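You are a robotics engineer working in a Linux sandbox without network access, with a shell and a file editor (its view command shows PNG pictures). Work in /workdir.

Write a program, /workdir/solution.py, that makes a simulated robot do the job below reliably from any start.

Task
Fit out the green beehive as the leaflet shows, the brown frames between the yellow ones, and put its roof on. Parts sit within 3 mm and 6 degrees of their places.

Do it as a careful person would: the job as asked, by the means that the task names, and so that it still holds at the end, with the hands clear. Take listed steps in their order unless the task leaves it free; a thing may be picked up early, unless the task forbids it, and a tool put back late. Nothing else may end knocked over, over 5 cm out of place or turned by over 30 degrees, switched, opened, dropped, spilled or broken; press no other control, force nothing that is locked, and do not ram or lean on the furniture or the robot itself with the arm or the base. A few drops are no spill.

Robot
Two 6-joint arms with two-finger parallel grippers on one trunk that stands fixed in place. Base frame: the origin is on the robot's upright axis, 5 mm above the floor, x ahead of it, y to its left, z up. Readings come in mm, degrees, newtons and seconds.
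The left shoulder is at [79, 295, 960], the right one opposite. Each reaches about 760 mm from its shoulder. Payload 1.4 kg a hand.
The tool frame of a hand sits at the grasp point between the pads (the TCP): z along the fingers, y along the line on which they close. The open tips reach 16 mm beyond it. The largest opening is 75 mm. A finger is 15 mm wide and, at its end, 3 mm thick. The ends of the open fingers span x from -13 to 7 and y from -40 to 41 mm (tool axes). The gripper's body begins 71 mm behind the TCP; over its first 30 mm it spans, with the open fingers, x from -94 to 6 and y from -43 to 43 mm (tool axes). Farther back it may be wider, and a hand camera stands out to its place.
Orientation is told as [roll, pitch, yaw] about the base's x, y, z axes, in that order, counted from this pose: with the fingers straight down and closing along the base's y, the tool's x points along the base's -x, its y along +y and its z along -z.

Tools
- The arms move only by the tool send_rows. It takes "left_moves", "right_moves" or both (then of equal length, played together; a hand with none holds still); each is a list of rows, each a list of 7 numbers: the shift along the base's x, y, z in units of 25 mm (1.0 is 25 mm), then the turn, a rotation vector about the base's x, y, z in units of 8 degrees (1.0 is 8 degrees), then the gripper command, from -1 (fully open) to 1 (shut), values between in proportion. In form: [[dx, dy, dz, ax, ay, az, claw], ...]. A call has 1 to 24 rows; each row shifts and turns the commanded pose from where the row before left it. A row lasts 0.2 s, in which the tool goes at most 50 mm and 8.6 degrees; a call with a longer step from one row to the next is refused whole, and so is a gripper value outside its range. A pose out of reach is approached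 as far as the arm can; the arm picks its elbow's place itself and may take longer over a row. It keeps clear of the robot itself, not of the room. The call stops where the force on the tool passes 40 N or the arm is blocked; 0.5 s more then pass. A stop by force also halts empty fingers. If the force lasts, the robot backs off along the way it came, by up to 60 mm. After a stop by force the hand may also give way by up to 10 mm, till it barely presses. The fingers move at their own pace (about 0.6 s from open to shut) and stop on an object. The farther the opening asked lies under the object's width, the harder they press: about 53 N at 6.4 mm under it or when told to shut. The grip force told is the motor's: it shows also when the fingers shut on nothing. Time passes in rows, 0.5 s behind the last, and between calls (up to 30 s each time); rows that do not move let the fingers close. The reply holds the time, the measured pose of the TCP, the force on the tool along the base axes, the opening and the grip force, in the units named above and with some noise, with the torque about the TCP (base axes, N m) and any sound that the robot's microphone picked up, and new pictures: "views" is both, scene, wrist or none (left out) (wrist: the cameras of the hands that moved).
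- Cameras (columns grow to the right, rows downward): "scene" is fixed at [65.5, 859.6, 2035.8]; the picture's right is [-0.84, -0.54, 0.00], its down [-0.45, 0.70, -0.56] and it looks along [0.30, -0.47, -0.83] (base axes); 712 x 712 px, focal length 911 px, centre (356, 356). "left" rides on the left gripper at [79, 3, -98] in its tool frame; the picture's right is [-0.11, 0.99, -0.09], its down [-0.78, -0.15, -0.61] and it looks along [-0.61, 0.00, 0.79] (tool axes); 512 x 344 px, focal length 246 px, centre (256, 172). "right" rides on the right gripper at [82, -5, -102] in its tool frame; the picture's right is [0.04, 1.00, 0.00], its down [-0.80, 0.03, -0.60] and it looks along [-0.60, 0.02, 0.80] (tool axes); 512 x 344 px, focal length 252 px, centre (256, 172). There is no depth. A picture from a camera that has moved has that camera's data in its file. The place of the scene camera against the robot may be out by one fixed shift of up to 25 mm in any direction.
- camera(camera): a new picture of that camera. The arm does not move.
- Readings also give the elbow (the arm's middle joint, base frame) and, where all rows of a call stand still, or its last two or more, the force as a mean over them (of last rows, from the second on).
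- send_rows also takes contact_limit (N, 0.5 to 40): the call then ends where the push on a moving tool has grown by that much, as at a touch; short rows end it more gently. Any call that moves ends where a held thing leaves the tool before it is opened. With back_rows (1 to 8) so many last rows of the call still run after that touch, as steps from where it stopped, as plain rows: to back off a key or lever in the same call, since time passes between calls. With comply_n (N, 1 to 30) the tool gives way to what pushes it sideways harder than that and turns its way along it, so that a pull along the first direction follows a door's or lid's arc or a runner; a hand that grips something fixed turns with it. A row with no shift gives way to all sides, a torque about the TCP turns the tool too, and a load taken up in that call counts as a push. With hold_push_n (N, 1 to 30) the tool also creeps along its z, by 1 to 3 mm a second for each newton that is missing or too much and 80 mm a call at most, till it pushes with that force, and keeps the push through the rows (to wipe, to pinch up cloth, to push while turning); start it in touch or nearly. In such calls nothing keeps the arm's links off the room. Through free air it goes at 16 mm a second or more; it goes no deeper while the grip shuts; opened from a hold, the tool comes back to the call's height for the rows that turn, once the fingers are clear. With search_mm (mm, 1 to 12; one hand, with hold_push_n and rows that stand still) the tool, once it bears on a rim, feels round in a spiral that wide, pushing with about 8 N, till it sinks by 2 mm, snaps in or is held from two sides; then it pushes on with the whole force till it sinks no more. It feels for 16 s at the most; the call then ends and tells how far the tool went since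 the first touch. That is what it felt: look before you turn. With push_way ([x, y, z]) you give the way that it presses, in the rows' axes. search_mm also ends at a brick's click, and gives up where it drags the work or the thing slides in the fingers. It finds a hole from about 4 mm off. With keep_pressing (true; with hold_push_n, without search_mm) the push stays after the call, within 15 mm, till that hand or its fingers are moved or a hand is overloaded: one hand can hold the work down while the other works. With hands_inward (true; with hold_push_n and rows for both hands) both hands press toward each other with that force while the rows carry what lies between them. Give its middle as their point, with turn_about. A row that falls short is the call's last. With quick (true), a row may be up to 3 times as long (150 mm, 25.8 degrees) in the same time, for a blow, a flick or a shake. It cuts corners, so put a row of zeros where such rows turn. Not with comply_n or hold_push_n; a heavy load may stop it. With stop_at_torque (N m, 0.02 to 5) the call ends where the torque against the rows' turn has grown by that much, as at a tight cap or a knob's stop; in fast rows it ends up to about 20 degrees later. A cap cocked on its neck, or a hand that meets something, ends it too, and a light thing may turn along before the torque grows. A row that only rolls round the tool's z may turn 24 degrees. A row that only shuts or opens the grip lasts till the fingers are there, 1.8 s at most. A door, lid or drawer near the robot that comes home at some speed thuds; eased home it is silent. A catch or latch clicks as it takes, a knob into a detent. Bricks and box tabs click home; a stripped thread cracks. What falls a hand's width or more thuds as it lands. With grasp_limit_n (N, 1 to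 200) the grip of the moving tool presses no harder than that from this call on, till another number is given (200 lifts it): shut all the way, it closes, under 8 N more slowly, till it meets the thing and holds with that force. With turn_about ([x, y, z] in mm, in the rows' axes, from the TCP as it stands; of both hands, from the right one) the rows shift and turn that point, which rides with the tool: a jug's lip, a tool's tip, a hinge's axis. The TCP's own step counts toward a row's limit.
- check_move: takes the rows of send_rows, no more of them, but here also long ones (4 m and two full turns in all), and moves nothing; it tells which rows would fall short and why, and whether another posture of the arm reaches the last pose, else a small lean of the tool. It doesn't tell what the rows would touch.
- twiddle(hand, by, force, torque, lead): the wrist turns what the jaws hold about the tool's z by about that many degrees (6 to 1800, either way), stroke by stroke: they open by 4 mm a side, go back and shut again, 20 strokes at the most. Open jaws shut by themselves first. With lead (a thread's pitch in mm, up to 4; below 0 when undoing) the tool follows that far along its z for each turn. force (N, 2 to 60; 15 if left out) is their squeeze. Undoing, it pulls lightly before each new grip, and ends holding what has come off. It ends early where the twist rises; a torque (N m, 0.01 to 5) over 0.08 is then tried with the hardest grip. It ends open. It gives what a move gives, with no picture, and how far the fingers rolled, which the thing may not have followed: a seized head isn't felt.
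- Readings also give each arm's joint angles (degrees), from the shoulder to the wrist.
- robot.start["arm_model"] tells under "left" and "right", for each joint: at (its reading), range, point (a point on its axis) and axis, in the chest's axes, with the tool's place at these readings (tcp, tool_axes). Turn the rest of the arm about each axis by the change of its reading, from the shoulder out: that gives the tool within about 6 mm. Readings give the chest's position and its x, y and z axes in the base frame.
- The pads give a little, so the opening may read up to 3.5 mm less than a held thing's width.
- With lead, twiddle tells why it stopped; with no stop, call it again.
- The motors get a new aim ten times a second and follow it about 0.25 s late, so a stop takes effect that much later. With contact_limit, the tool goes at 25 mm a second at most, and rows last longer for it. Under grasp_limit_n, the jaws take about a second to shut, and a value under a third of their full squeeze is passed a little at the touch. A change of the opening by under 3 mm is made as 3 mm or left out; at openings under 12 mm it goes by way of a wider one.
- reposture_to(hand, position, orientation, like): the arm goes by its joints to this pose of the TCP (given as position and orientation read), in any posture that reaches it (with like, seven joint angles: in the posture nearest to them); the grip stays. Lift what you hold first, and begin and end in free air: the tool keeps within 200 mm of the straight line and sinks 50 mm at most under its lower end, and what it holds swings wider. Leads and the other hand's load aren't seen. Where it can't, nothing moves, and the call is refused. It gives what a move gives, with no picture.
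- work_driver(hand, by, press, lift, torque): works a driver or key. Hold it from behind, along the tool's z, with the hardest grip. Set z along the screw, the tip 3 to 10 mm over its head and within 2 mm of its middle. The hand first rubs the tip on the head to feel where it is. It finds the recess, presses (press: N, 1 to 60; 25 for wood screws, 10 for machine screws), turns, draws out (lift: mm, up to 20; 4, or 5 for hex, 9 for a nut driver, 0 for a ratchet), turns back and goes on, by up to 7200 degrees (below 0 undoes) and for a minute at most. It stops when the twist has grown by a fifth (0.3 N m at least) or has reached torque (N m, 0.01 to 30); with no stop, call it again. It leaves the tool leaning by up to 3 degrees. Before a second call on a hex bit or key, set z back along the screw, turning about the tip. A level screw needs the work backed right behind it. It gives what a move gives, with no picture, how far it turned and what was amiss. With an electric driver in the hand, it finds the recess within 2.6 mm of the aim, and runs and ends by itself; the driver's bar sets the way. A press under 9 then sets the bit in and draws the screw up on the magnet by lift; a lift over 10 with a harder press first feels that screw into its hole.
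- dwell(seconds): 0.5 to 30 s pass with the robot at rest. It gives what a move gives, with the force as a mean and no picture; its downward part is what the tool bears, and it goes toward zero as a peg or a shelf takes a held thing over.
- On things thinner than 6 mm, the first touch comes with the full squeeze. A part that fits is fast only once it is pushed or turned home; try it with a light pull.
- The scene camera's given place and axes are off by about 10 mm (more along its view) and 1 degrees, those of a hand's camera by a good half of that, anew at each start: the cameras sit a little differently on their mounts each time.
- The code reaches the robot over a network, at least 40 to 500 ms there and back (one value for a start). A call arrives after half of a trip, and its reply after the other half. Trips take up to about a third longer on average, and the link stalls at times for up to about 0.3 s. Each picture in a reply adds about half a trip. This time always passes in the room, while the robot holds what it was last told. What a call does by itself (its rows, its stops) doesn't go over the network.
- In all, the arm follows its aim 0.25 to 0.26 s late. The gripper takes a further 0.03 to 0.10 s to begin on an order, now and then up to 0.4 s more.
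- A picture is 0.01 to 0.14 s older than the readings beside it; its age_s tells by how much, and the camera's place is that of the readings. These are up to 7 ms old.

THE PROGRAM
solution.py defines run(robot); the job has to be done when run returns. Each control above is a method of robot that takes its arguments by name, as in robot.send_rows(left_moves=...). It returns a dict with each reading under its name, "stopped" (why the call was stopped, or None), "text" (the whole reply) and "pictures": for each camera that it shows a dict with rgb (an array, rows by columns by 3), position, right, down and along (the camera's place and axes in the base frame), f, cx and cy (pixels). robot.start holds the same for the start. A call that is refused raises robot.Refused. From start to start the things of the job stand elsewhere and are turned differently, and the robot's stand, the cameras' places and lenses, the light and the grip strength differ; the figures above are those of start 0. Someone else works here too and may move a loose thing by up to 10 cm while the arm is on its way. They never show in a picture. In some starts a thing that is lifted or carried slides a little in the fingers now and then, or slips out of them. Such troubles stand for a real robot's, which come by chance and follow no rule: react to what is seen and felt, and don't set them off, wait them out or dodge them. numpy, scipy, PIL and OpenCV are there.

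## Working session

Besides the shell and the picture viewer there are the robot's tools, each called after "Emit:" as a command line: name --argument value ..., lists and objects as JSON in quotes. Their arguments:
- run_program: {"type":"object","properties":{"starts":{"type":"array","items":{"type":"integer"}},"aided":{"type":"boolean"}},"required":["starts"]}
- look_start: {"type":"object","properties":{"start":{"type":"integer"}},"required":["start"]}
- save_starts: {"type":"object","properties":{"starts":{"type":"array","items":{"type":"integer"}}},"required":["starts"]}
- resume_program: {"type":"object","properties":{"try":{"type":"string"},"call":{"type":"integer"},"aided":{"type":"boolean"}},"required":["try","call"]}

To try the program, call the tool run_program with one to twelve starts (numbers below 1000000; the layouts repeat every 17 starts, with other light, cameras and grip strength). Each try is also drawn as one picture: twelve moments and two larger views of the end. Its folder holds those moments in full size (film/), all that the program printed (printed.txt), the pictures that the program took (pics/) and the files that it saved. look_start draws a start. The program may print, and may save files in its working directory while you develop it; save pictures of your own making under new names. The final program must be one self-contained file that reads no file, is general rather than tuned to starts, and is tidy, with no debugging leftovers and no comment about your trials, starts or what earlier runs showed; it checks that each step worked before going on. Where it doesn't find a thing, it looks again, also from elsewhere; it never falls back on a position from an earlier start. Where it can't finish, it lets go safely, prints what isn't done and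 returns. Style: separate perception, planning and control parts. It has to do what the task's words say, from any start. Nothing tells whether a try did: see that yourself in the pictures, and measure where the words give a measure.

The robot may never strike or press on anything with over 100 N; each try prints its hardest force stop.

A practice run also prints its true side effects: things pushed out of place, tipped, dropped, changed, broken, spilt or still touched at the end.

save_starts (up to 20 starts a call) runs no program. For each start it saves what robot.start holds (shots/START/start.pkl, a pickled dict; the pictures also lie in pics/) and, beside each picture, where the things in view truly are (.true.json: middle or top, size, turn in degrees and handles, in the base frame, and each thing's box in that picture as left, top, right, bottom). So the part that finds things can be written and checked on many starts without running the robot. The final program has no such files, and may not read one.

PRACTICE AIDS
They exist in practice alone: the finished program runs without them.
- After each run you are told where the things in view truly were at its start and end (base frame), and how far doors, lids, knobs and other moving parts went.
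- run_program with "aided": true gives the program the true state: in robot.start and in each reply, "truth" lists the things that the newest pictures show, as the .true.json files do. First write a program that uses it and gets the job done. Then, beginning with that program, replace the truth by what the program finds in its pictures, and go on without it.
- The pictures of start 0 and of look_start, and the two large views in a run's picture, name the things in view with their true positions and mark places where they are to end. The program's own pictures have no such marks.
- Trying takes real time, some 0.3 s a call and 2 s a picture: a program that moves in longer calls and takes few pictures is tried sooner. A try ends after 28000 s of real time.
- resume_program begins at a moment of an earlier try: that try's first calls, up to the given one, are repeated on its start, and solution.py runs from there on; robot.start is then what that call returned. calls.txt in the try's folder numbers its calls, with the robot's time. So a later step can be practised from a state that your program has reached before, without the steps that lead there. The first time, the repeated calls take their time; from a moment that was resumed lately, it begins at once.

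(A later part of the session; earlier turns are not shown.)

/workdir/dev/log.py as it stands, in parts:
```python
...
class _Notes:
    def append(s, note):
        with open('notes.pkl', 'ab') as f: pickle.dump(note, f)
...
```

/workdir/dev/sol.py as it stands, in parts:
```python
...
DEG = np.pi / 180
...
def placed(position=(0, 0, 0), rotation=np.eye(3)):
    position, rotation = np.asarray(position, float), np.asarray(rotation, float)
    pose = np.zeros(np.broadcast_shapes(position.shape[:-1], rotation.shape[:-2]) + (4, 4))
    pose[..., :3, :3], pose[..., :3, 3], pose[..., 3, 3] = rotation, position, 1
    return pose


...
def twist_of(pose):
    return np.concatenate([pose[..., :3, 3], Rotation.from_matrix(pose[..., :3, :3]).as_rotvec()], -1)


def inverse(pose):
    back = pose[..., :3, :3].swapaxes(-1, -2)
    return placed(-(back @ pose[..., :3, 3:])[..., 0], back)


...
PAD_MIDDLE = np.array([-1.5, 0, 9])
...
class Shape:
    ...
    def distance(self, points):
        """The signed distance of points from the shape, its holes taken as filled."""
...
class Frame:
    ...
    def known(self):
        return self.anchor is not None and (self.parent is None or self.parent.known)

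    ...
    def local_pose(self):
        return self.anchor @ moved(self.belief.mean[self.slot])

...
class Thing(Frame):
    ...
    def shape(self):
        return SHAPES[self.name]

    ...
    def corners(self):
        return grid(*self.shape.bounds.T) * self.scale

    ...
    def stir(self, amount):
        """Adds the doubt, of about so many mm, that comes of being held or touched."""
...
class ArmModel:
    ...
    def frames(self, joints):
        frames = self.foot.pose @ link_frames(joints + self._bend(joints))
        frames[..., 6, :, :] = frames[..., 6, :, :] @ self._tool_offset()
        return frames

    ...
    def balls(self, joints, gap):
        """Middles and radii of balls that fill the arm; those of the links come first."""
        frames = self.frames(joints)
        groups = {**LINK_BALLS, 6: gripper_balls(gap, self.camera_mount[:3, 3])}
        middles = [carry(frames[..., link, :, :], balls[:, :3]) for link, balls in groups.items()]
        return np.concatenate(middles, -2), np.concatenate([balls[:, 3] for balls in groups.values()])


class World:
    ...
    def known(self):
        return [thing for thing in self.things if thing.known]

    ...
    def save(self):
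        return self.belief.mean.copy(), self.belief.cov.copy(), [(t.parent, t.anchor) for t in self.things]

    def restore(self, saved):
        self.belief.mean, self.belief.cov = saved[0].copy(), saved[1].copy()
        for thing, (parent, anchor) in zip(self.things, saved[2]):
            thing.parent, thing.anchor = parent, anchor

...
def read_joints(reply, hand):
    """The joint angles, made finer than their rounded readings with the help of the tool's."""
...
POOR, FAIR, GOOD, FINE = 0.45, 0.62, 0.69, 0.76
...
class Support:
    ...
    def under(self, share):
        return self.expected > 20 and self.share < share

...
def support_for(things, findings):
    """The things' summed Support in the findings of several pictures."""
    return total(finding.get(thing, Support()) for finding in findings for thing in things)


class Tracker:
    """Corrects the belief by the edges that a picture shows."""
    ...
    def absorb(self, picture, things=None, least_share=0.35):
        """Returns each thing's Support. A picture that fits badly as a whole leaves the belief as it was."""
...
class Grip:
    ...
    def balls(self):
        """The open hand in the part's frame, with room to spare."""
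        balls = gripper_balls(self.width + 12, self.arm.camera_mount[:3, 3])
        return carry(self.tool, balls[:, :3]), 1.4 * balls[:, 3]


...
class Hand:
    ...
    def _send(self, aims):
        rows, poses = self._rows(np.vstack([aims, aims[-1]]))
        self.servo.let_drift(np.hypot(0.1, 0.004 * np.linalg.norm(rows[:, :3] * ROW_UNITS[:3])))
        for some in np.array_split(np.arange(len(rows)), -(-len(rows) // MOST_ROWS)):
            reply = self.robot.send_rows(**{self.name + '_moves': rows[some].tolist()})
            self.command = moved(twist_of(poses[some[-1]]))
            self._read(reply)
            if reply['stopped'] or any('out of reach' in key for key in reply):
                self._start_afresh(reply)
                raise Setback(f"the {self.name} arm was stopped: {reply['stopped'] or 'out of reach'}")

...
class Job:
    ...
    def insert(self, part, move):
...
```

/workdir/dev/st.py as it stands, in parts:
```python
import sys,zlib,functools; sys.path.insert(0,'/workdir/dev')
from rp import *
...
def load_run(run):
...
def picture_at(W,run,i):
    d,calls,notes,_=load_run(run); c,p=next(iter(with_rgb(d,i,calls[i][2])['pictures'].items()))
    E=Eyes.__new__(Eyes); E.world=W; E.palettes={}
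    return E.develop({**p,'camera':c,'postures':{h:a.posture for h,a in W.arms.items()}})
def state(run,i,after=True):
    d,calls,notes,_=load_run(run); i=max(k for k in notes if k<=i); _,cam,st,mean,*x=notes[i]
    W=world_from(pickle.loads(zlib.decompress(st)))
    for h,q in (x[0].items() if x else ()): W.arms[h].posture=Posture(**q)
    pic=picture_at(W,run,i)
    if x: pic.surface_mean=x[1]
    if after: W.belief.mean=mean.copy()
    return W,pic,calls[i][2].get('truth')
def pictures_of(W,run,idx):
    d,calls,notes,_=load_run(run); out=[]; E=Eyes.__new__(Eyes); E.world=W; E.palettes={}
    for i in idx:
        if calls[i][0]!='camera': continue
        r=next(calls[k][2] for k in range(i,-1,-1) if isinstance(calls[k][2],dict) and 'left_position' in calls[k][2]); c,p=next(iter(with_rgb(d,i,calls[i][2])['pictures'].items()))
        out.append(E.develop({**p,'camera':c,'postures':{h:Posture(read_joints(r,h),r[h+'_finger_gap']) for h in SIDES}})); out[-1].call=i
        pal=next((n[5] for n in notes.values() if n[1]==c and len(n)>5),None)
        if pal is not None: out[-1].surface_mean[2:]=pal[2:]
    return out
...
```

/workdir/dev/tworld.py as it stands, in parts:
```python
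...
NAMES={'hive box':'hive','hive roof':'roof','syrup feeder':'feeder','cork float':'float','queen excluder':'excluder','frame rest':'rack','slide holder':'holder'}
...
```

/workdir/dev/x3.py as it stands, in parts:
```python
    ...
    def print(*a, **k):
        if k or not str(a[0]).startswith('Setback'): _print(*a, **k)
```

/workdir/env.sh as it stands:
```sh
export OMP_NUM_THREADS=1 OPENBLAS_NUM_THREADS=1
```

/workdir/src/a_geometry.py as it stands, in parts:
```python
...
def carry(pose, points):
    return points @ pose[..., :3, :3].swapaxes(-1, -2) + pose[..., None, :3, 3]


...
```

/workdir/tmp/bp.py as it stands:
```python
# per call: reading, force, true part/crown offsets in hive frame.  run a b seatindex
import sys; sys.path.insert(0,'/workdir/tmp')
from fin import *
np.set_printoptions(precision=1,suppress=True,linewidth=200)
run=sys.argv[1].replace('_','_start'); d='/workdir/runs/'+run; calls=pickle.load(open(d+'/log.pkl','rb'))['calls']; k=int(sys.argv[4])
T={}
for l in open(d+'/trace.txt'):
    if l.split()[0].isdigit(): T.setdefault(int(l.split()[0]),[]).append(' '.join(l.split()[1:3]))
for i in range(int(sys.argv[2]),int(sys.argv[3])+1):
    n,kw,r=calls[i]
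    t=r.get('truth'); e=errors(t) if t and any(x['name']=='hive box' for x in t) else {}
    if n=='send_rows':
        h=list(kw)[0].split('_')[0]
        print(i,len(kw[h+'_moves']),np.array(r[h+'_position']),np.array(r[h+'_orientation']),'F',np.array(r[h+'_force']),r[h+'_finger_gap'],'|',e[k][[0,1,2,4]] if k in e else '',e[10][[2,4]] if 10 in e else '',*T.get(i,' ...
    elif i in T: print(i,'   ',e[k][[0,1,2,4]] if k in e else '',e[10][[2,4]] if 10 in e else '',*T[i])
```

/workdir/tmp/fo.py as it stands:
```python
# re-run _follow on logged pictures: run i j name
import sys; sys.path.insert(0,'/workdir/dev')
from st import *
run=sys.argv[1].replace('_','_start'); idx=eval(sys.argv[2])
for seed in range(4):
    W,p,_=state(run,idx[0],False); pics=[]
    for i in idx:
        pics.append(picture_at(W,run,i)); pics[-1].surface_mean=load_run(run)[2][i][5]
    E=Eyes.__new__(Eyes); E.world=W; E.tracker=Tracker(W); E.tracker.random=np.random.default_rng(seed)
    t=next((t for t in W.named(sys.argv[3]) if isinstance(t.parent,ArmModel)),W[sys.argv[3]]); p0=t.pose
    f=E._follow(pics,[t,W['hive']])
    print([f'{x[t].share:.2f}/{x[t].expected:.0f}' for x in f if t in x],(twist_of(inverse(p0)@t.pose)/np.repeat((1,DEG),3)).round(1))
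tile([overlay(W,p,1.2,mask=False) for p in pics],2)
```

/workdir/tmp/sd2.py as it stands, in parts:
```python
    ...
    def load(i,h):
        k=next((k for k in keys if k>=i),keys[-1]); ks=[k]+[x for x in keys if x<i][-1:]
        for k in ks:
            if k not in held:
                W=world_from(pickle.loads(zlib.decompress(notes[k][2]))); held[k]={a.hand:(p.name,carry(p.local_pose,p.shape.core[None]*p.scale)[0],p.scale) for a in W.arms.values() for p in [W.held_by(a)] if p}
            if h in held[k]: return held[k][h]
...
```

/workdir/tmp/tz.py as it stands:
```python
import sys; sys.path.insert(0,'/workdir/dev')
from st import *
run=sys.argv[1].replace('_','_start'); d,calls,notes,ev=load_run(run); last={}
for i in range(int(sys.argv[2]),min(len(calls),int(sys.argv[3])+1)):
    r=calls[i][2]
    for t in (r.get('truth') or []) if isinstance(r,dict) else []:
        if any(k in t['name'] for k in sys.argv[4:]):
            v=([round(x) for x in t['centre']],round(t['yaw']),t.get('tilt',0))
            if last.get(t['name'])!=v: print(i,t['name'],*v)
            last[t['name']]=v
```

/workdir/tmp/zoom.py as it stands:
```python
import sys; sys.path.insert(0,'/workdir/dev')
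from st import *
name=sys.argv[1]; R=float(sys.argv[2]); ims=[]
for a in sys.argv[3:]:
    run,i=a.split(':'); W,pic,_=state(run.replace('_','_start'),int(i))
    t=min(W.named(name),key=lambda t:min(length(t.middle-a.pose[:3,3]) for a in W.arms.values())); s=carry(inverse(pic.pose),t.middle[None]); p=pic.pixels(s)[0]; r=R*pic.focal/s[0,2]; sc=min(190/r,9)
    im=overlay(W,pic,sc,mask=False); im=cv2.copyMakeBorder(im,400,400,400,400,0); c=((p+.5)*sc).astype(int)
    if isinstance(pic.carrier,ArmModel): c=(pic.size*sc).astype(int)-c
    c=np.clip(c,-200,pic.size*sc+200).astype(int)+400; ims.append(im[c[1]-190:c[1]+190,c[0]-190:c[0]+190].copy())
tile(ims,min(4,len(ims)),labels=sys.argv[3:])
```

```bash
cd /workdir; . ./env.sh; cat > tmp/jump2.py <<'E'
import sys; sys.path.insert(0,'/workdir/dev')
from st import *
from tworld import NAMES
np.set_printoptions(precision=1,suppress=True,linewidth=200)
res=[]; last=None
for run,idx,k,jump,tw,name in pickle.load(open(sys.argv[1],'rb')):
    if run!=last: load_run.cache_clear(); last=run
    try:
        W,p,T=state(run,idx[0],False); pics=[]
        for i in idx: pics.append(picture_at(W,run,i)); pics[-1].surface_mean=load_run(run)[2][i][5]
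    except Exception as e: continue
    tr=Tracker(W); t=W.things[k]; start=W.save(); l0=t.local_pose; rows=[]
    f0=None
    for amount in (0,3,10):
        W.restore(start); t.stir(amount)
        order=range(len(pics)) if f0 is None else np.argsort([support_for([t],[e]).merit for e in f0])
        f={i:tr.absorb(pics[i]) for i in order}; f=[f[i] for i in sorted(f)]; f0=f0 or f
        rows.append(([(support_for([t],[e]).expected,support_for([t],[e]).found) for e in f],twist_of(placed(-PAD_MIDDLE)@t.local_pose@inverse(l0)@placed(PAD_MIDDLE))/np.repeat((1,DEG),3)))
        if amount==0 and not any(support_for([t],[e]).under(FAIR+.03) for e in f): break
    res.append((run,idx,name,jump,tw,rows))
pickle.dump(res,open(sys.argv[1]+'2','wb'))
E
(python tmp/jump2.py tmp/j1.pkl & python tmp/jump2.py tmp/j2.pkl; wait); cat > tmp/jump3.py <<'E'
import pickle,numpy as np
np.set_printoptions(precision=0,suppress=True,linewidth=200)
for f in('tmp/j1.pkl2','tmp/j2.pkl2'):
  for run,idx,name,jump,tw,rows in pickle.load(open(f,'rb')):
    if len(rows)>1: print(run[1:3]+'_'+run[9:],idx[0],name[:6],f'{jump:.0f}',' | '.join(','.join(f'{b:.0f}/{a:.0f}' for a,b in s)+' '+','.join(f'{x:.0f}' for x in t[[0,2,4]]) for s,t in rows))
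E
python tmp/jump3.py
```

```text
20_78 930 cell p 3 17/26,7/10 0,0,-0 | 22/27,7/8 -1,1,-4 | 23/29,7/8 -1,1,-4
20_79 779 crown  16 65/173 -2,2,-1 | 137/164 -5,7,-3 | 141/169 -6,8,-3
20_81 213 feeder 6 201/310 -0,1,-2 | 201/309 -0,1,-2 | 202/307 -0,1,-3
20_83 350 exclud 6 16/28,22/30 0,-0,0 | 25/32,20/27 3,-3,1 | 25/30,23/30 0,-1,-1
20_83 916 feed b 3 15/30,0/0 -0,0,-0 | 19/30,0/0 -1,2,-4 | 20/30,0/0 -2,3,-9
20_84 200 vent s 5 27/54 -0,0,0 | 46/55 -1,1,-0 | 59/73 -1,1,-1
20_84 207 vent s 4 24/45 0,-0,-0 | 33/48 0,3,-3 | 28/44 9,3,1
20_84 209 vent s 5 34/72 -1,0,-3 | 42/73 -4,2,4 | 38/60 -5,6,15
20_84 236 vent s 5 27/41 -0,1,1 | 46/57 0,4,4 | 46/57 0,4,5
20_85 1008 cell p 3 11/22,6/9 0,0,-0 | 12/19,6/8 -0,0,-5 | 13/19,7/9 -0,0,-6
20_86 672 honey  3 50/76 -1,0,-1 | 61/94 -2,1,-1 | 28/90 13,9,24
20_86 687 honey  11 26/32,36/104 -0,-0,-0 | 21/26,85/101 1,1,4 | 20/26,85/99 1,2,4
23_102 455 brood  4 61/85,53/95 0,0,0 | 65/81,78/99 3,1,-0 | 67/79,76/95 4,2,0
23_103 945 honey  4 0/0,12/24 0,-0,0 | 0/0,17/23 3,-1,0 | 0/0,16/22 2,-1,1
23_104 791 crown  16 60/180 -3,2,-1 | 145/176 -7,8,-2 | 137/162 -7,8,-2
23_104 895 cell p 3 16/27,0/0 0,0,0 | 20/28,0/0 -1,2,1 | 21/27,0/0 -2,4,2
23_105 1252 roof 4 93/152 1,2,0 | 114/154 2,2,0 | 113/154 2,2,0
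23_108 1109 roof 3 107/169 -0,0,0 | 95/168 2,-3,0 | 96/168 2,-3,0
23_109 630 brood  3 12/15,16/29 -0,0,0 | 13/15,22/33 -0,1,1 | 1/7,11/17 5,4,-13
23_109 981 cell p 4 27/40 0,-1,1 | 30/40 1,-2,3 | 31/39 1,-3,3
23_111 826 crown  3 130/158,22/38 -0,0,-2 | 126/159,23/44 0,-1,-1 | 37/162,17/55 0,-13,16
23_112 237 feeder 8 146/238 1,0,0 | 188/242 3,0,2 | 188/235 3,-0,2
24_112 316 feeder 3 37/61,32/41 -0,-0,-0 | 47/57,31/40 -1,0,-1 | 39/58,18/44 -4,3,-1
24_113 394 feeder 21 116/246 1,-3,-1 | 131/244 -0,-6,-4 | 180/219 -0,-2,1
24_113 719 honey  3 50/76,126/188 0,-2,0 | 69/99,132/192 1,-2,1 | 49/72,121/187 1,-3,0
24_113 1016 feed b 4 29/45,2/5 -0,0,0 | 32/42,4/8 0,1,-4 | 33/44,3/6 0,1,-4
24_114 296 feeder 8 146/237 2,2,2 | 180/223 6,4,-1 | 184/228 5,5,-1
24_114 525 brood  4 53/74,63/106 0,0,0 | 71/94,77/98 1,1,-1 | 59/81,87/105 2,-0,-1
24_115 350 exclud 13 39/67 -1,0,1 | 48/104 0,3,-5 | 18/67 21,21,-26
24_119 249 feeder 3 186/319 1,0,-3 | 173/315 3,2,-5 | 172/313 4,6,-7
24_119 696 honey  6 70/106 1,1,2 | 74/106 2,1,2 | 61/85 16,-5,7
25_113 583 brood  3 84/107,66/123 1,1,1 | 83/106,94/151 2,2,3 | 72/105,95/132 3,4,3
25_113 795 honey  3 85/113,46/92 1,-0,1 | 56/112,47/100 -2,0,2 | 61/130,74/100 2,6,1
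25_117 573 brood  12 0/0,27/45 -0,0,0 | 6/10,12/17 -0,0,2 | 0/0,16/31 4,8,4
25_117 713 brood  8 0/0,14/28 0,0,0 | 0/0,19/29 -2,-1,2 | 0/0,11/14 4,1,9
25_117 716 brood  8 1/12,23/36 -0,1,3 | 3/12,25/33 5,4,-6 | 1/11,27/40 5,12,-25
25_117 729 brood  5 0/0,17/28 1,1,1 | 0/0,18/28 1,0,4 | 0/0,21/28 7,7,12
25_117 738 brood  52 0/0,14/28 1,1,1 | 0/0,17/28 1,1,2 | 0/0,9/13 6,4,7
25_117 747 brood  96 24/78 37,2,-52 | 35/144 0,0,-0 | 11/61 -12,-9,2
25_117 783 brood  66 42/87 -8,1,-4 | 58/82 -14,5,-18 | 39/85 -12,4,-32
25_117 788 brood  6 53/97 1,1,-3 | 43/74 -6,4,-10 | 44/72 -9,-2,-8
25_117 816 brood  10 77/115,32/109 -0,-0,0 | 80/128,66/116 -8,-4,-4 | 109/134,89/116 -14,-9,0
25_117 823 brood  8 64/97,59/83 -0,-0,0 | 87/108,58/76 -6,-4,1 | 88/107,57/75 -6,-4,1
25_117 851 brood  3 0/0,26/42 0,-0,-0 | 0/0,29/41 2,-1,-1 | 0/0,22/27 2,2,-5
25_117 889 brood  8 0/0,18/32 -0,0,0 | 0/0,25/35 -1,2,2 | 0/0,30/38 2,5,-2
25_117 965 brood  5 46/121 1,1,-1 | 103/124 4,4,-0 | 110/129 4,5,0
25_117 1048 brood  15 0/0,19/36 0,-0,0 | 0/0,12/15 -1,1,-0 | 0/0,14/22 5,5,10
25_120 1157 roof 7 68/161 3,2,-0 | 98/162 4,4,-0 | 98/163 4,4,-0
25_122 823 feed b 3 25/36,4/6 0,0,-0 | 30/38,4/5 -0,1,-4 | 30/38,4/5 -0,1,-4
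25_124 399 float 6 48/75 1,1,0 | 64/78 1,2,0 | 65/79 1,2,0
25_125 305 feeder 7 106/168 3,-2,0 | 161/200 4,-4,0 | 242/311 2,-2,0
25_125 319 feeder 5 155/248,85/108 0,-1,-0 | 192/250,92/111 -1,-2,-1 | 192/248,92/110 -1,-3,-1
25_125 419 float 13 14/34,11/32 -0,0,-0 | 28/42,10/25 -4,3,-7 | 21/34,11/20 -6,6,18
25_125 476 float 5 68/116 -1,-3,0 | 89/123 -0,-7,-0 | 91/122 -0,-9,-0
25_126 438 brood  8 55/62,26/62 0,-0,0 | 52/59,45/54 2,1,3 | 51/58,47/56 2,1,3
25_126 655 honey  16 70/90,81/195 0,-0,0 | 61/90,122/186 3,-0,5 | 62/77,157/213 6,-2,5
25_126 674 honey  6 61/78,92/141 -0,0,-0 | 70/84,118/141 -2,4,-0 | 72/86,118/139 -2,4,-0
25_127 542 brood  3 11/25,34/57 -0,0,0 | 25/33,49/62 1,2,-0 | 32/40,50/61 2,3,0
25_128 846 roof 5 94/152 0,2,0 | 119/153 -0,4,-0 | 120/153 -1,4,-0
```

```bash
cd /workdir; . ./env.sh; grep -n "beats\|\.under(" src/*.py | cut -c1-170; python tmp/fo.py 025_117 '[623,624]' 'brood frame' | head -2; python tmp/fo.py 025_117 '[664,665]' 'brood frame' | head -2; python tmp/bp.py 025_117 615 625 7 | cut -c1-150; python tmp/zoom.py 'brood frame' 70 025_117:624 025_117:665 025_117:496
```

```text
src/d_vision.py:283:    def beats(self, other, margin=0.08):
src/d_vision.py:737:            if any(support_for([thing], [each]).under(POOR) for each in findings):
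src/d_vision.py:741:            if thing.parent is None and thing.misses < 4 and support.under(0.58 if thing in needed else 0.4):
src/d_vision.py:751:        unseen = {thing for thing, support in supports.items() if thing.parent is None and support.under(0.35)}
src/d_vision.py:766:            if not support.beats(seated):
src/d_vision.py:788:                if support.under(FAIR) or support.expected < 25 and not self.world.is_covered(thing)]
src/d_vision.py:795:            slid = [thing for thing in needed if any(support_for([thing], [each]).under(share) for each in findings)]
src/d_vision.py:803:                if support_for(slid, trial).beats(support_for(slid, findings), margin):
src/h_job.py:167:            found = not support.under(FAIR) if seat else \
src/h_job.py:399:        part.misses = 2 * self.eyes.examine(part, [self.eyes.picture(each.hand) for each in watchers], seat).under(FAIR)
615     [-0.8 -0.3 13.9  0. ] [-125.7    0. ] hover 6.2
616 2 [556.3 -14.3 868.8] [ -4.4 -49.4 -48.2] F [-0.6 -0.6 -1. ] 15.9 | [-0.  -0.9 12.9  0. ] [-125.7    0. ]
617 2 [555.9 -14.9 868.4] [ -4.5 -49.4 -48.3] F [-2.4  1.7 -0.3] 15.9 | [-0.  -0.9 12.9  0. ] [-125.7    0. ]
618 2 [556.3 -14.4 868.9] [ -4.4 -49.4 -48.3] F [ 0.1 -0.1 -1.3] 15.9 | [-0.  -0.9 12.9  0. ] [-125.7    0. ]
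619 2 [556.  -14.7 868.5] [ -4.7 -49.5 -48.3] F [-1.7 -0.1  0. ] 15.9 | [ 1.4 -0.7 12.9  0. ] [-125.7    0. ]
620 2 [555.9 -14.1 866.8] [ -4.7 -49.4 -48.1] F [-0.3 -0.2  0.1] 15.9 | [ 1.4 -0.7 11.9  0. ] [-125.7    0. ] lined [0.
621 4 [557.4 -15.5 855.9] [ -4.7 -49.2 -48.1] F [-2.6  0.4  0. ] 15.9 | [ 0.6 -0.1 -0.1  0. ] [-125.7    0. ]
624 17 [557.6 -12.6 977.4] [ -4.8 -49.  -48.1] F [-2.6  0.5 -0.9] 15.9 | [32.   0.1 -0.1  0. ] [-125.7    0. ]
625 6 [ 557.8  -12.7 1002.1] [ -4.9 -48.9 -48. ] F [-3.5  2.2 -1.2] 15.9 | [32.   0.1 -0.1  0. ] [-125.7    0. ] SETBACK theTraceback (most recent call last):
  File "/workdir/tmp/fo.py", line 8, in <module>
    pics.append(picture_at(W,run,i)); pics[-1].surface_mean=load_run(run)[2][i][5]
                ~~~~~~~~~~^^^^^^^^^
  File "/workdir/dev/st.py", line 23, in picture_at
    d,calls,notes,_=load_run(run); c,p=next(iter(with_rgb(d,i,calls[i][2])['pictures'].items()))
                                       ~~~~^^^^^^^^^^^^^^^^^^^^^^^^^^^^^^^^^^^^^^^^^^^^^^^^^^^^^
StopIteration
Traceback (most recent call last):
  File "/workdir/tmp/fo.py", line 8, in <module>
    pics.append(picture_at(W,run,i)); pics[-1].surface_mean=load_run(run)[2][i][5]
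                ~~~~~~~~~~^^^^^^^^^
  File "/workdir/dev/st.py", line 23, in picture_at
    d,calls,notes,_=load_run(run); c,p=next(iter(with_rgb(d,i,calls[i][2])['pictures'].items()))
                                       ~~~~^^^^^^^^^^^^^^^^^^^^^^^^^^^^^^^^^^^^^^^^^^^^^^^^^^^^^
StopIteration
```

View /workdir/tmp/a.png

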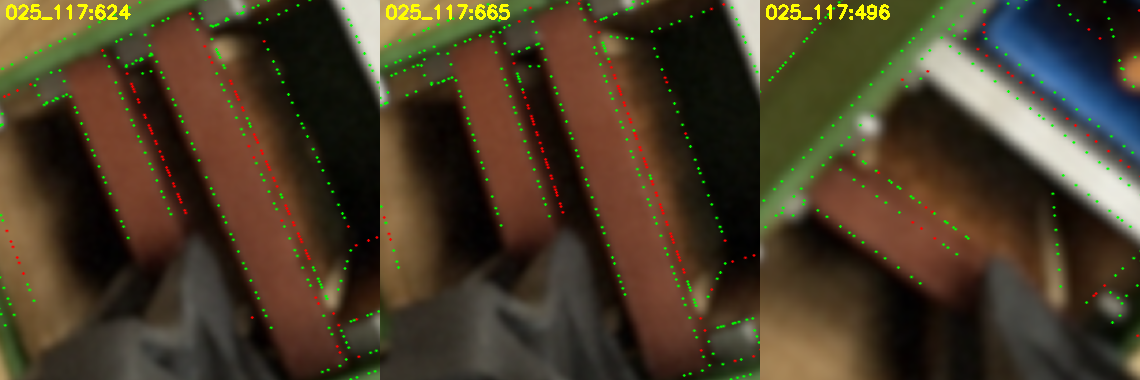

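```bash
cd /workdir; . ./env.sh; python tmp/fo.py 025_117 '[622,623]' 'brood frame' 2>&1 | head -1; python tmp/fo.py 025_117 '[663,664]' 'brood frame' 2>&1| head -1; sed -n '/^class Outline/,/^def find_camera_mount/p' src/d_vision.py
```

```text
['0.39/44'] [ 0.3 -0.1 -0.3 -0.1  0.  -0.1]
['0.45/46'] [-0.  -0.3  0.1 -0.1 -0.  -0. ]
class Outline:
    """The edge points that a thing at `pose` would show, about `spacing` pixels apart.

    Each has its place on the thing, its pixel, a step across the edge (a pixel, or half a mm if that is
    more), the surfaces `width` steps to either side, and a weight that is small where another edge runs close by.
    """

    def __init__(self, picture, camera, thing, pose, scene, width=2.2, spacing=4.0):
        self.picture, self.thing = picture, thing
        view, eye = inverse(camera) @ pose, camera[:3, 3]
        points, ways = thing.shape.edges(inverse(view)[:3, 3] / thing.scale)
        seen = carry(view, points * thing.scale)
        pixels = picture.pixels(seen)
        along = picture.pixels(seen + ways @ view[:3, :3].T) - pixels
        thinned = (np.arange(len(points)) * 0.618) % 1 < length(along) * Shape.SPACING / spacing
        keep = np.flatnonzero(thinned & picture.shows(seen))
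        keep = keep[cast_rays(eye, unit(seen[keep]) @ camera[:3, :3].T, scene)[0] > length(seen[keep]) - 0.6]
        across = unit(along[keep]) @ [[0, 1], [-1, 0]] * np.maximum(0.5 * picture.focal / seen[keep, 2:], 1)
        probes = np.vstack([pixels[keep] + across * step for step in (-width, -0.4, 0.4, width)])
        depths, surfaces, normals = cast_rays(eye, picture.rays(probes) @ camera[:3, :3].T, scene)
        surfaces[picture.depth_of_robot(probes) < depths] = TABLE_SURFACE
        depths, surfaces, normals = depths.reshape(4, -1), surfaces.reshape(4, -1), normals.reshape(4, -1, 3)
        new_material = np.diff(surfaces // 2, axis=0) != 0
        new_face = new_material | (length(np.diff(normals, axis=0)) > 0.5)
        weights = np.where(~new_face[0] & ~new_face[2], 1, 0.25 * (new_material[1] & (new_material.sum(0) == 1)))
        real = (new_face[1] | (np.abs(depths[1] - depths[2]) > 25)) & (weights > 0)
        self.points, self.pixels, self.across = points[keep][real], pixels[keep][real], across[real]
        self.sides, self.weights = surfaces[[0, 3]][:, real], weights[real] * np.where(new_material[1], 1, 0.5)[real]


def side_evidence(picture, sides, before, after):
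    """From 0 to 1: whether these colours are those expected before and after an edge."""
    return (picture.rather(look_of(before), sides[0], sides[1]) + 0.04) \
        * (picture.rather(look_of(after), sides[1], sides[0]) + 0.04)


def rough_scores(outline, pixels, width):
    """For many placings (rows of `pixels`) of an outline: the summed evidence of edges within `width`."""
    before, after = (outline.picture.sample(pixels + side * width * outline.across) for side in BOTH_WAYS)
    contrast = (length(before - after) / (0.25 + np.maximum(before, after).max(-1))) ** 2
    return (side_evidence(outline.picture, outline.sides, before, after) * contrast / (contrast + 0.01)) \
        @ outline.weights


class Matches:
    """The few best edges that the picture has across each point of an outline, up to `reach` pixels off."""

    def __init__(self, outline, reach):
        self.outline, self.gauge = outline, outline.across / length(outline.across)[:, None] ** 2
        step = 0.5 if reach < 8 else 1.0
        rim = round(2.5 / step)
        offsets = np.arange(-int(reach / step) - rim, int(reach / step) + rim + 1) * step
        line = outline.pixels[:, None] + outline.across[:, None] * offsets[:, None]
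        along = outline.across[:, None, ::-1] * (1, -1)
        colours = sum(outline.picture.sample(line + along * aside, cv2.INTER_CUBIC) for aside in (-1.2, 0, 1.2)) / 3
        # A lens blurs the light, which is about the square of the colour, so an edge lies where that is steepest.
        slope, light_slope = (length(np.gradient(values, step, axis=1)) for values in (colours, colours ** 2))
        before, here, after = (light_slope[:, rim + i:len(offsets) - rim + i] for i in (-1, 0, 1))
        contrast = (slope / (0.25 + colours.max(2)))[:, rim:-rim] ** 2
        evidence = side_evidence(outline.picture, outline.sides[..., None], colours[:, :-2 * rim],
                                 colours[:, 2 * rim:])
        evidence *= contrast / (contrast + 0.002) * (here >= before) * (here > after)
        peaks = offsets[rim:-rim] + step * np.clip((before - after) / np.minimum(before + after - 2 * here, -1e-9),
                                                   -1, 1) / 2
        self.lit = np.interp(colours.mean(2).max(1), (0.08, 0.2), (0, 1))
        best = np.argsort(-evidence, 1)[:, :4]
        self.offsets, self.evidence = np.take_along_axis(peaks, best, 1), np.take_along_axis(evidence, best, 1)

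    def pull(self, pixels, blur):
        """For the points now at `pixels`: how far off the edges lie, and how much each counts."""
        misses = self.offsets - ((pixels - self.outline.pixels) * self.gauge).sum(1)[:, None]
        odds = self.evidence * np.exp(-0.5 * (misses / blur) ** 2)
        total = odds.sum(1)
        return (odds * misses).sum(1) / (total + 1e-12), total / (total + 0.1) * self.outline.weights

    def slopes(self, seen):
        """How far across its edge each point moves in the picture for a mm in the camera's frame."""
        gauge = self.gauge
        return np.c_[gauge, -(gauge * seen[:, :2]).sum(1) / seen[:, 2]] * self.outline.picture.focal / seen[:, 2:]


def find_camera_mount(shots, told):
```

```bash
cd /workdir; . ./env.sh; for d in runs/01[4589]_start* runs/02[0-5]_start*; do awk -v n=$(basename $d) '/MOVE/{m=$3" "$4; k++} /shifted\? .* True/{s=$0; sub(/.*True \[/,"",s); sub(/\]/,"",s); split(s,a," "); if (a[1]*a[1]+a[2]*a[2]>625) print n, $1, $3, $4, "["s"]", "move", k, m}' $d/trace.txt 2>/dev/null; done | sed 's/_start/_/' | cut -c1-90
```

```text
015_52 1641 hive 1 [10. 29. -0.] move 31 ('crown board',
015_53 49 hive 2 [ 64. -31.  -0.] move 1 ('landing board',
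015_54 1043 cell plug [-41. -77.  -0.] move 25 ('cell plug',
015_58 941 cell plug [ 75. -47.  -0.] move 16 ('cell plug',
018_63 933 cell plug [  5. -80.   0.] move 22 ('cell plug',
018_67 385 float 2 [-66. -35.   0.] move 10 ('float', 'l44
019_62 381 float 2 [-21. -60.  -0.] move 8 ('float', 'r32
020_80 54 landing board [ 61. -34.   0.] move 1 ('landing board',
020_83 744 crown board [-47.  24.  -0.] move 16 ('crown board',
020_83 816 hive 2 [61. 72. -0.] move 18 ('crown board',
020_85 51 hive 2 [47. 37. -0.] move 1 ('landing board',
020_88 813 rack 2 [38. -4.  0.] move 17 ('crown board',
021_100 1062 rack 2 [35. 56. -0.] move 21 ('crown board',
021_101 286 feeder 2 [ 5. 74.  0.] move 8 ('feeder', 'l40
022_1005 50 hive 2 [ 52. -50.   0.] move 1 ('landing board',
022_1008 315 feeder 2 [ 95. -18.  -0.] move 9 ('feeder', 'l24
023_112 725 crown board [-77. -11.   0.] move 13 ('crown board',
024_119 320 float 2 [ -3. -81.  -0.] move 7 ('float', 'l40
025_113 113 hive 2 [ 92. -32.   0.] move 2 ('landing board',
025_121 50 hive 2 [ 54. -34.  -0.] move 1 ('landing board',
025_124 51 hive 2 [86. 17.  0.] move 1 ('hive', 'r40
025_125 50 hive 2 [72. 43. -0.] move 1 ('landing board',
025_127 271 float 2 [26. -6.  0.] move 7 ('feeder', 'r36
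```

```bash
cd /workdir; . ./env.sh; tmp/t 025_124 940 1010 150 | grep -v "nudge\|lined\|lookout"; python tmp/bp.py 025_124 965 990 11 | cut -c1-150
```

```text
946 before grasp [-0.0 -0.4 0.7 0.2 -0.0 0.2] gap 60.8 feed :76/56
949 lifted [0.5 -0.0 0.0 0.0 2.2 -0.0] gap 38.4 feed :80/26
963 hover 8.3 aim [0. 0.] [0.0 0.4 14.2] [0.2 0.1 -0.0] max 14.3 hive:84/126,76/279 feed :64/40,54/7
967 stroke [0.1 1.3 8.2] [0.1 0.0 -0.0] max 8.2 hive:82/128,77/297 feed :59/16,55/6
970 home 2.5 [0.2 3.2 7.7] [1.1 -0.1 -0.2] max 8.2 hive:87/111,77/302 feed :64/46,62/7
973 home 6 [0.0 3.3 7.2] [1.7 -0.4 -0.3] max 8.0 hive:88/110,77/281 feed :61/38,55/5
976 home 11 [-0.2 3.3 7.5] [1.3 -0.1 -0.3] max 8.0 hive:87/112,76/291 feed :60/40,51/5
980 home 18 [0.5 3.8 7.5] [1.7 -0.3 -0.2] max 8.2 hive:86/102,76/298 feed :65/40,58/7
981 HEARD/STOPPED None stopped in row 14 (right hand): the arm was blocked; the commanded pose is now the measured one
983 SETBACK the right arm was stopped: stopped in row 14 (right hand): the arm was blocked; the commanded pose is now the measured one
983 MOVE ('feed bung', 'r51 w39 [0.0 0.2 21.5]', 3.5, 'seat')
996 hover 8.3 aim [0. 0.] [-0.4 -0.0 11.3] [0.0 0.1 -0.2] max 11.3 hive:85/83,76/268 feed :70/44,57/7
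1009 stroke [0.0 2.8 8.6] [0.3 0.3 -0.2] max 8.8 hive:86/80,80/226 feed :68/42,54/7
965 4 [ 685.6 -107.8  898.5] [  2.9 -49.7  16.6] F [-0.8  0.   1.5] 38.4 | [-0.5  2.5  8.2  3. ] [0.6 0. ]
967     [-0.5  2.5  8.2  3. ] [0.6 0. ] stroke [0.1
968 24 [ 687.1 -108.3  897.4] [  2.7 -50.8  16.4] F [-2.2 -0.5  3.6] 38.4 | [-1.2  3.8  8.2  4. ] [0.6 0. ]
970     [-1.2  3.8  8.2  4. ] [0.6 0. ] home 2.5
971 24 [ 686.7 -108.3  896.3] [  2.3 -51.3  16.7] F [-7.5 -2.2  2.6] 38.4 | [-1.2  3.8  8.2  5. ] [0.6 0. ]
973     [-1.2  3.8  8.2  5. ] [0.6 0. ] home 6
974 24 [ 687.5 -108.7  896.8] [  2.8 -51.   16.3] F [-3.1 -0.8  1.7] 38.4 | [0.1 4.4 8.2 5. ] [0.6 0. ]
976     [0.1 4.4 8.2 5. ] [0.6 0. ] home 11
977 13 [ 682.7 -110.1  888.5] [  2.  -49.4  19.2] F [-4.1 -0.7 18.4] 38.4 | [0.1 4.4 8.2 5. ] [0.6 0. ]
978 12 [ 688.3 -108.5  897.1] [  2.5 -51.3  16.7] F [-0.6 -1.3  3.4] 38.4 | [-0.8  4.7  8.2  5. ] [0.6 0. ]
980     [-0.8  4.7  8.2  5. ] [0.6 0. ] home 18
981 14 [ 692.2 -105.2  896.1] [  1.9 -53.5  18.5] F [-5.9 -2.9  2.3] 38.4 | [-0.2  9.8  8.2  8. ] [0.6 0. ] HEARD/STOPPED None
983 6 [ 693.  -105.1  916.9] [  1.9 -53.5  18.5] F [ 1.2 -0.7 -0.7] 38.4 | [ 0.2 10.7 26.2  8. ] [0.6 0. ] SETBACK the MOVE ('feed
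984 20 [ 460.1  418.4 1019.5] [  7.4 -22.3 -36.7] F [1.1 0.6 0.1] 3.0 | [ 0.2 10.7 26.2  8. ] [0.6 0. ]
985 19 [ 227.5  473.5 1004.6] [ 0.4 -1.2 45.2] F [1.3 0.8 1.1] 3.0 | [ 0.2 10.7 26.2  8. ] [0.6 0. ]
987 6 [ 683.6 -109.6  917.8] [  2.2 -49.9  16.9] F [-3.5 -1.1 -1.1] 38.4 | [ 2.6 -0.7 28.2  4. ] [0.6 0. ]
988     [ 2.6 -0.7 28.2  4. ] [0.6 0. ] lookout [
989 5 [ 228.8  476.3 1008.8] [ 0.4 -0.8 45.4] F [-1.  -1.1 -0.2] 3.0 | [ 2.6 -0.7 28.2  4. ] [0.6 0. ]
990 20 [500.4 397.5 984.4] [  5.9 -32.4 -44.4] F [-3.1 -2.  -1.5] 3.0 | [ 2.6 -0.7 28.2  4. ] [0.6 0. ]
```

```bash
cd /workdir; . ./env.sh; tmp/t 025_127 235 345 150 | grep -v "nudge\|lined\|lookout" | head -24; python tmp/tz.py 025_127 255 300 'syrup feeder' | cut -c1-150 | head -40
```

```text
243 before grasp [0.3 0.1 -0.7 0.1 -0.1 0.1] gap 24.0 feede:82/190
246 lifted [0.5 0.5 -0.8 0.1 -0.5 -0.2] gap 2.6 feede:82/181
258 MOVE ('feeder', 'r36 w2 [-23.8 0.0 77.1]', 1.4, 'seat')
271 shifted? float 2 True [26. -6. 0.]
277 before grasp [0.7 0.3 0.3 0.1 0.6 0.3] gap 24.2 feede:84/151
280 lifted [0.8 0.2 0.3 0.2 0.6 0.0] gap 2.6 feede:85/140
294 hover 92.1 aim [0. 0.] [0.7 -0.3 96.5] [-0.1 0.1 -0.3] max 96.7 hive:78/205,76/269 feede:81/141,84/114
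297 stroke [0.3 0.2 87.2] [-0.2 0.0 -0.3] max 87.4 hive:76/208,77/254 feede:81/142,83/100
300 hover 75.0 aim [0. 0.] [0.5 -0.0 81.8] [-0.3 -0.1 -0.2] max 82.2 hive:79/211,77/258 feede:81/139,81/98
303 stroke [0.8 -0.4 67.8] [-0.4 -0.2 -0.2] max 68.4 hive:73/221,76/250 feede:80/139,82/77
307 hover 25.2 aim [0. 0.] [-0.4 -0.6 30.2] [0.1 -0.1 0.1] max 30.3 hive:78/277,77/229 feede:76/99,77/33
313 stroke [0.7 -1.3 18.5] [0.3 -0.4 -0.3] max 19.1 hive:80/299,77/242 feede:76/77,73/24
316 hover 7.2 aim [0. 0.] [-1.4 -0.9 15.3] [0.3 0.1 -0.0] max 15.7 hive:79/312,78/234 feede:71/55,64/20
321 stroke [0.4 -0.1 2.1] [0.6 -0.2 -0.1] max 2.9 hive:78/298,78/250 feede:74/26,72/19
324 home None [-0.6 -0.0 0.6] [0.2 0.0 0.1] max 0.8 hive:79/298,78/257 feede:75/24,72/20
329 examine 0.66/116 0.73/104
329 SEATED feeder [0.2 -0.4 -0.0 -0.1 0.1 -0.1] hive:81/390,77/280
329 MOVE ('float', 'l60 w13 [0.0 0.0 71.8]', 7.3, 'seat')
343 before grasp [-0.8 -0.1 0.9 0.3 -0.2 0.7] gap 28.2 float:79/126
255 syrup feeder [378, -23, 790] 180 0
256 syrup feeder [378, -23, 790] 179 0
279 syrup feeder [376, -24, 826] 179 1
282 syrup feeder [485, -50, 1016] 100 1
285 syrup feeder [549, -149, 959] 74 0
292 syrup feeder [547, -149, 939] 73 0
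295 syrup feeder [547, -149, 929] 73 0
298 syrup feeder [547, -149, 924] 73 0
```

```bash
cd /workdir; . ./env.sh; tmp/t 025_127 186 258 150 | grep -v "nudge\|lined\|lookout" | head -24; python tmp/tz.py 025_127 150 280 'cork float' | cut -c1-150 | head -40;  python tmp/tz.py 025_127 150 256 'syrup feeder' | cut -c1-150 | head -40
```

```text
206 before grasp [28.6 1.6 9.8 -0.2 1.7 -0.0] gap 14.0 feede:84/86
209 SETBACK the feeder is not between the fingers
209 MOVE ('feeder', 'l60 w2 [23.8 -16.1 77.1]', 8.0, 'seat')
222 before grasp [27.3 2.0 9.1 -0.1 2.1 -0.1] gap 14.0 feede:84/76
225 SETBACK the feeder is not between the fingers
225 MOVE ('feeder', 'l32 w2 [23.8 0.0 77.1]', 8.4, 'table')
243 before grasp [0.3 0.1 -0.7 0.1 -0.1 0.1] gap 24.0 feede:82/190
246 lifted [0.5 0.5 -0.8 0.1 -0.5 -0.2] gap 2.6 feede:82/181
258 MOVE ('feeder', 'r36 w2 [-23.8 0.0 77.1]', 1.4, 'seat')
150 cork float [466, 176, 786] -104 0
193 cork float [470, 176, 786] -104 0
200 cork float [476, 174, 785] -104 0
202 cork float [477, 174, 785] -104 0
205 cork float [478, 174, 785] -104 0
207 cork float [478, 174, 786] -104 0
209 cork float [479, 174, 786] -104 0
214 cork float [482, 173, 786] -104 0
216 cork float [490, 172, 785] -104 0
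218 cork float [491, 172, 785] -104 0
221 cork float [492, 172, 785] -104 0
223 cork float [493, 171, 786] -104 0
150 syrup feeder [609, 127, 790] -96 0
245 syrup feeder [608, 127, 827] -96 1
248 syrup feeder [512, 121, 975] -148 9
249 syrup feeder [438, 36, 898] -176 7
250 syrup feeder [437, 36, 898] -177 7
252 syrup feeder [378, -18, 819] 180 1
254 syrup feeder [378, -23, 790] 180 0
256 syrup feeder [378, -23, 790] 179 0
```

```bash
cd /workdir; . ./env.sh; sed -n '/^LINK_BALLS/,$p' src/a_geometry.py; cat > tmp/cl.py <<'E'
# clearance of an arm from each thing at logged calls: run a b hand
import sys; sys.path.insert(0,'/workdir/dev')
from st import *
np.set_printoptions(precision=1,suppress=True,linewidth=200)
run=sys.argv[1].replace('_','_start'); a,b,h=int(sys.argv[2]),int(sys.argv[3]),sys.argv[4]
W,_,_=state(run,a); calls=load_run(run)[1]; arm=W.arms[h]
for i in range(a,b+1):
    r=calls[i][2]
    if calls[i][0]!='send_rows' or h+'_moves' not in calls[i][1]: continue
    q=read_joints(r,h); m,rad=arm.balls(q,r[h+'_finger_gap']); T=arm.frames(q)[6]; out=[]
    for t in W.known():
        if t.parent is arm: continue
        d=t.shape.distance(carry(inverse(t.pose),m)/t.scale)*t.scale-rad; k=d.argmin(); out.append((round(d[k],1),t.name,k,carry(inverse(T),m[k:k+1])[0],rad[k]))
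    out.sort(key=lambda o:o[0]); print(i,T[:3,3],q/DEG,'F',np.array(r[h+'_force']),'low',round((m[:,2]-rad).min()),*out[0])
E
python tmp/cl.py 025_127 186 224 left
```

```text
LINK_BALLS = {1: ball_row((0, 0, 0), (0, 0, 264), 46, 7),
              2: ball_row((-60, 0, 40), (-60, 0, 245), 40, 6),
              3: np.array([[0, 0, 35, 36], [-45, 0, 45, 36], [-68, 0, 74, 40]])}
# The bench that bears the arms, in the base frame: lowest and highest corner.
TRUNK = np.array([[-200.0, -460, 805], [160, 460, 895]])
186 [447.8 -92.  125.8] [-50.8  40.7  82.4  16.3  23.5  22.4] F [ 0.3 -0.3 -0.2] low 111 21.9 hive 16 [-6.1 -8.4 14.8] 1.45
188 [604.5  77.  207.1] [-25.9  34.7  81.5   7.7  14.1   7.5] F [-2.5  0.8 -0.2] low 168 42.1 hive 19 [ 4.4 -8.5 14.8] 1.45
191 [612.1 153.  125.8] [-17.8  36.9 100.7 -17.3   9.8   2. ] F [-0.1 -0.3  1.8] low 88 15.7 float 125 [ 74.8  -1.1 -94.9] 20.0
193 [618.6 155.4 105.9] [-17.4  40.3 100.3 -20.8   9.9   2. ] F [-5.   1.6  3.5] low 68 5.1 feeder 19 [ 4.4 -8.4 14.8] 1.45
195 [618.5 154.4 106. ] [-17.4  40.3 100.3 -20.9   9.7   2. ] F [-0.4  0.   3.1] low 68 5.8 feeder 19 [ 4.4 -8.4 14.8] 1.45
196 [618.6 154.9 106. ] [-17.4  40.3 100.4 -21.1   9.7   1.9] F [-0.5 -0.4  4.3] low 68 5.5 feeder 19 [ 4.4 -8.5 14.8] 1.45
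197 [618.6 154.8 106. ] [-17.4  40.3 100.4 -21.1   9.7   1.9] F [-0.7 -0.4  4.2] low 68 5.6 feeder 19 [ 4.4 -8.4 14.8] 1.45
198 [618.7 154.8 105.9] [-17.4  40.3 100.4 -21.1   9.7   1.9] F [-1.7 -0.1  4.6] low 68 5.5 feeder 19 [ 4.4 -8.4 14.8] 1.45
199 [618.6 154.6 105.8] [-17.4  40.3 100.4 -21.1   9.7   1.9] F [-1.5  0.1  4.2] low 67 5.6 feeder 19 [ 4.4 -8.5 14.8] 1.45
200 [625.  153.6 105.2] [-17.3  41.5  98.8 -21.2   9.6   1.5] F [-5.8  1.1 11.9] low 66 5.5 feeder 19 [ 4.4 -8.5 14.8] 1.45
202 [625.2 153.4 105.6] [-17.4  41.5  98.8 -21.3   9.8   1.6] F [-3.9  1.1 11.3] low 66 5.9 feeder 19 [ 4.4 -8.5 14.8] 1.45
203 [625.6 153.3 105.8] [-17.4  41.6  98.8 -21.4   9.8   1.6] F [-3.7  0.9 11.7] low 66 6.0 feeder 19 [ 4.4 -8.4 14.8] 1.45
204 [625.8 153.2 106.1] [-17.4  41.6  98.8 -21.5   9.8   1.6] F [-4.9  0.9 12.2] low 66 6.3 feeder 19 [ 4.4 -8.5 14.8] 1.45
205 [626.  153.  106.3] [-17.4  41.6  98.8 -21.6   9.8   1.6] F [-4.4  0.3 13.1] low 66 6.6 feeder 19 [ 4.4 -8.5 14.8] 1.45
206 [626.4 153.2 106.5] [-17.4  41.6  98.8 -21.8   9.8   1.6] F [-4.3  0.4 12.4] low 66 6.6 feeder 19 [ 4.4 -8.4 14.8] 1.45
207 [626.6 152.1 108.8] [-17.5  41.4  98.6 -21.4   9.8   1.5] F [-1.2 -0.3  4.5] low 68 6.9 feeder 19 [ 4.4 -1.4 14.8] 1.45
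208 [626.6 152.1 108.9] [-17.5  41.4  98.6 -21.3   9.7   1.5] F [-0.5  0.5  4.7] low 68 9.2 feeder 19 [ 4.4 -8.5 14.8] 1.45
209 [617.  152.9 147.1] [-17.7  35.1  98.9 -15.    9.8   1.5] F [ 0.9  0.3 -1.8] low 107 34.1 float 125 [ 74.8  -1.1 -94.9] 20.0
210 [618.4 152.8 148.5] [-17.6  35.2  99.  -15.7   9.8   1.5] F [0.3 0.4 0.1] low 108 35.1 float 125 [ 74.8  -1.1 -94.9] 20.0
212 [611.3 153.2 121. ] [-17.9  37.3 101.1 -18.2  10.1   2.1] F [0.5 0.6 0.8] low 84 11.7 float 125 [ 74.8  -1.1 -94.9] 20.0
214 [617.8 154.2 103.1] [-17.6  40.6 100.2 -20.7  10.    2. ] F [-2.5  0.6  1.6] low 66 4.3 feeder 19 [ 4.4 -8.5 14.8] 1.45
216 [624.9 151.8 104.1] [-17.5  41.7  99.2 -22.2   9.4   1.3] F [-7.1  0.8 11.6] low 64 6.4 feeder 19 [ 4.4 -8.4 14.8] 1.45
218 [625.2 152.7 104.4] [-17.5  41.7  99.2 -22.3  10.    1.6] F [-4.7  0.6 11. ] low 64 5.7 feeder 19 [ 4.4 -8.4 14.8] 1.45
219 [625.4 152.3 104.5] [-17.6  41.7  99.2 -22.4  10.1   1.6] F [-3.9  1.2 10.5] low 64 6.1 feeder 19 [ 4.4 -8.5 14.8] 1.45
220 [625.6 152.  104.6] [-17.6  41.8  99.2 -22.5  10.1   1.6] F [-5.2  2.  12.2] low 64 6.4 feeder 19 [ 4.4 -8.4 14.8] 1.45
221 [625.9 151.9 104.9] [-17.6  41.8  99.2 -22.6  10.1   1.6] F [-5.3  0.9 11.1] low 64 6.6 feeder 19 [ 4.4 -8.4 14.8] 1.45
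222 [626.2 152.5 105.2] [-17.5  41.8  99.2 -22.8  10.1   1.6] F [-4.7  1.4 12.4] low 64 6.3 feeder 19 [ 4.4 -8.5 14.8] 1.45
223 [627.1 151.4 108.1] [-17.6  41.6  99.1 -22.8  10.1   1.5] F [-1.   0.5  4.9] low 66 6.3 feeder 19 [ 4.4 -1.5 14.8] 1.45
224 [627.2 151.4 108.3] [-17.6  41.6  99.1 -22.9  10.    1.5] F [-1.5  0.3  3.6] low 66 9.2 feeder 19 [ 4.4 -8.4 14.8] 1.45
```

```bash
cd /workdir; . ./env.sh; sed -n '/^def ball_row/,/^LINK_BALLS/p' src/a_geometry.py; grep -n "^FINGER\|^PAD\|^HAND\|^GRIPPER" -A3 src/a_geometry.py | head -30; python - <<'E'
import sys; sys.path.insert(0,'/workdir/dev')
from st import *
np.set_printoptions(precision=1,suppress=True,linewidth=200)
run='025_start127'; W,_,_=state(run,186); calls=load_run(run)[1]; arm=W.arms['left']; f=W['float']; print('mount',arm.camera_mount[:3,3], 'float',f.middle,f.corners.max(0))
for i,sh in ((193,4),(198,4),(200,10),(205,12),(214,16),(216,24),(222,26)):
    r=calls[i][2]; T=arm.frames(read_joints(r,'left'))[6]; top=carry(f.pose,np.array([[0,0,f.corners[:,2].max()]]))[0]+(sh,-sh*.2,0)
    print(i,'float top in tool',carry(inverse(T),top[None])[0],'F',r['left_force'],'M',r['left_torque'])
E
ls runs/025_start127/film | head -3; python - <<'E'
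import sys; sys.path.insert(0,'/workdir/dev')
from st import *
calls=load_run('025_start127')[1]
print([(i,calls[i][1]['camera']) for i in range(186,226) if calls[i][0]=='camera'])
E
```

```text
def ball_row(first, last, radius, count):
    return np.c_[np.linspace(first, last, count), np.full(count, radius)]


def gripper_balls(gap, camera):
    """Balls (x, y, z, radius) in the tool frame that fill the gripper and its camera."""
    balls = []
    for z in (14.8, 10, 5, 0, -6, -13, -21, -30, -41, -58):
        back, front, thickness = (np.interp(-z, -FINGER[:, 0], FINGER[:, i]) for i in (1, 2, 3))
        radius = thickness / 2 + 0.3
        for side in BOTH_WAYS:
            y = side * (gap / 2 + radius)
            balls.append(ball_row((back + 0.7 * radius, y, z), (front - 0.8 * radius, y, z), radius, 4))
    balls += [ball_row((-85, y, -80), (-3, y, -80), 12, 5) for y in (-32, -11, 11, 32)]
    housing = camera + (6, 0, -10)
    balls += [ball_row((-44, 0, -105), (-44, 0, -170), 32, 3), [[-82, 0, -97, 16]],
              ball_row((0, 0, -124), housing, 8, 5), [[*housing, 20]]]
    return np.vstack(balls)


def gripper_blocks(gap):
    """Corner sets in the tool frame whose convex hulls cover the fingers and their carriage."""
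    blocks = [grid((-94, 8), np.multiply(BOTH_WAYS, max(52, gap / 2 + 26)), (-60, -90))]
    for side in BOTH_WAYS:
        sections = [grid((back, front), (side * gap / 2, side * (gap / 2 + thickness)), (z,))
                    for z, back, front, thickness in FINGER]
        blocks += [np.vstack(pair) for pair in zip(sections, sections[1:])]
    return blocks


LINK_BALLS = {1: ball_row((0, 0, 0), (0, 0, 264), 46, 7),
113:PAD_MIDDLE = np.array([-1.5, 0, 9])
114-# Sections through a finger in the tool frame: z, x of its back and its front, and its thickness.
115:FINGER = np.array([[16.3, -5.7, 5.1, 2.3], [9, -12.8, 7.1, 2.3], [0, -20, 6.7, 4.2], [-10, -27.4, 6.7, 5.9],
116-                   [-20, -36.5, 7.1, 9.1], [-30, -49, 7.2, 13.4], [-40, -63, 7.2, 17.6],
117-                   [-49, -93, 7.2, 21.2], [-62, -94, 7.2, 23]])
118-
mount [ 68.8  -1.1 -84.9] float [468.3 177.4  40.2] [20.5 49.  80.3]
193 float top in tool [  95.3    7.7 -115.7] F [-5.0, 1.6, 3.5] M [0.07, 0.41, 0.0]
198 float top in tool [  95.1    7.7 -116. ] F [-1.7, -0.1, 4.6] M [0.09, 0.64, 0.0]
200 float top in tool [  93.7    7.1 -117.5] F [-5.8, 1.1, 11.9] M [0.34, 2.07, -0.02]
205 float top in tool [  93.3    7.8 -116.7] F [-4.4, 0.3, 13.1] M [0.27, 1.88, -0.03]
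214 float top in tool [  87.1    7.5 -105.4] F [-2.5, 0.6, 1.6] M [0.01, 0.25, -0.02]
216 float top in tool [  85.1    6.6 -106.3] F [-7.1, 0.8, 11.6] M [0.24, 1.69, -0.02]
222 float top in tool [  84.7    7.1 -105.8] F [-4.7, 1.4, 12.4] M [0.29, 1.82, -0.09]
00_0s.png
01_246s.png
02_576s.png
[(187, 'scene'), (189, 'left'), (190, 'scene'), (192, 'left'), (194, 'left'), (201, 'left'), (211, 'scene'), (213, 'left'), (215, 'left'), (217, 'left')]
```

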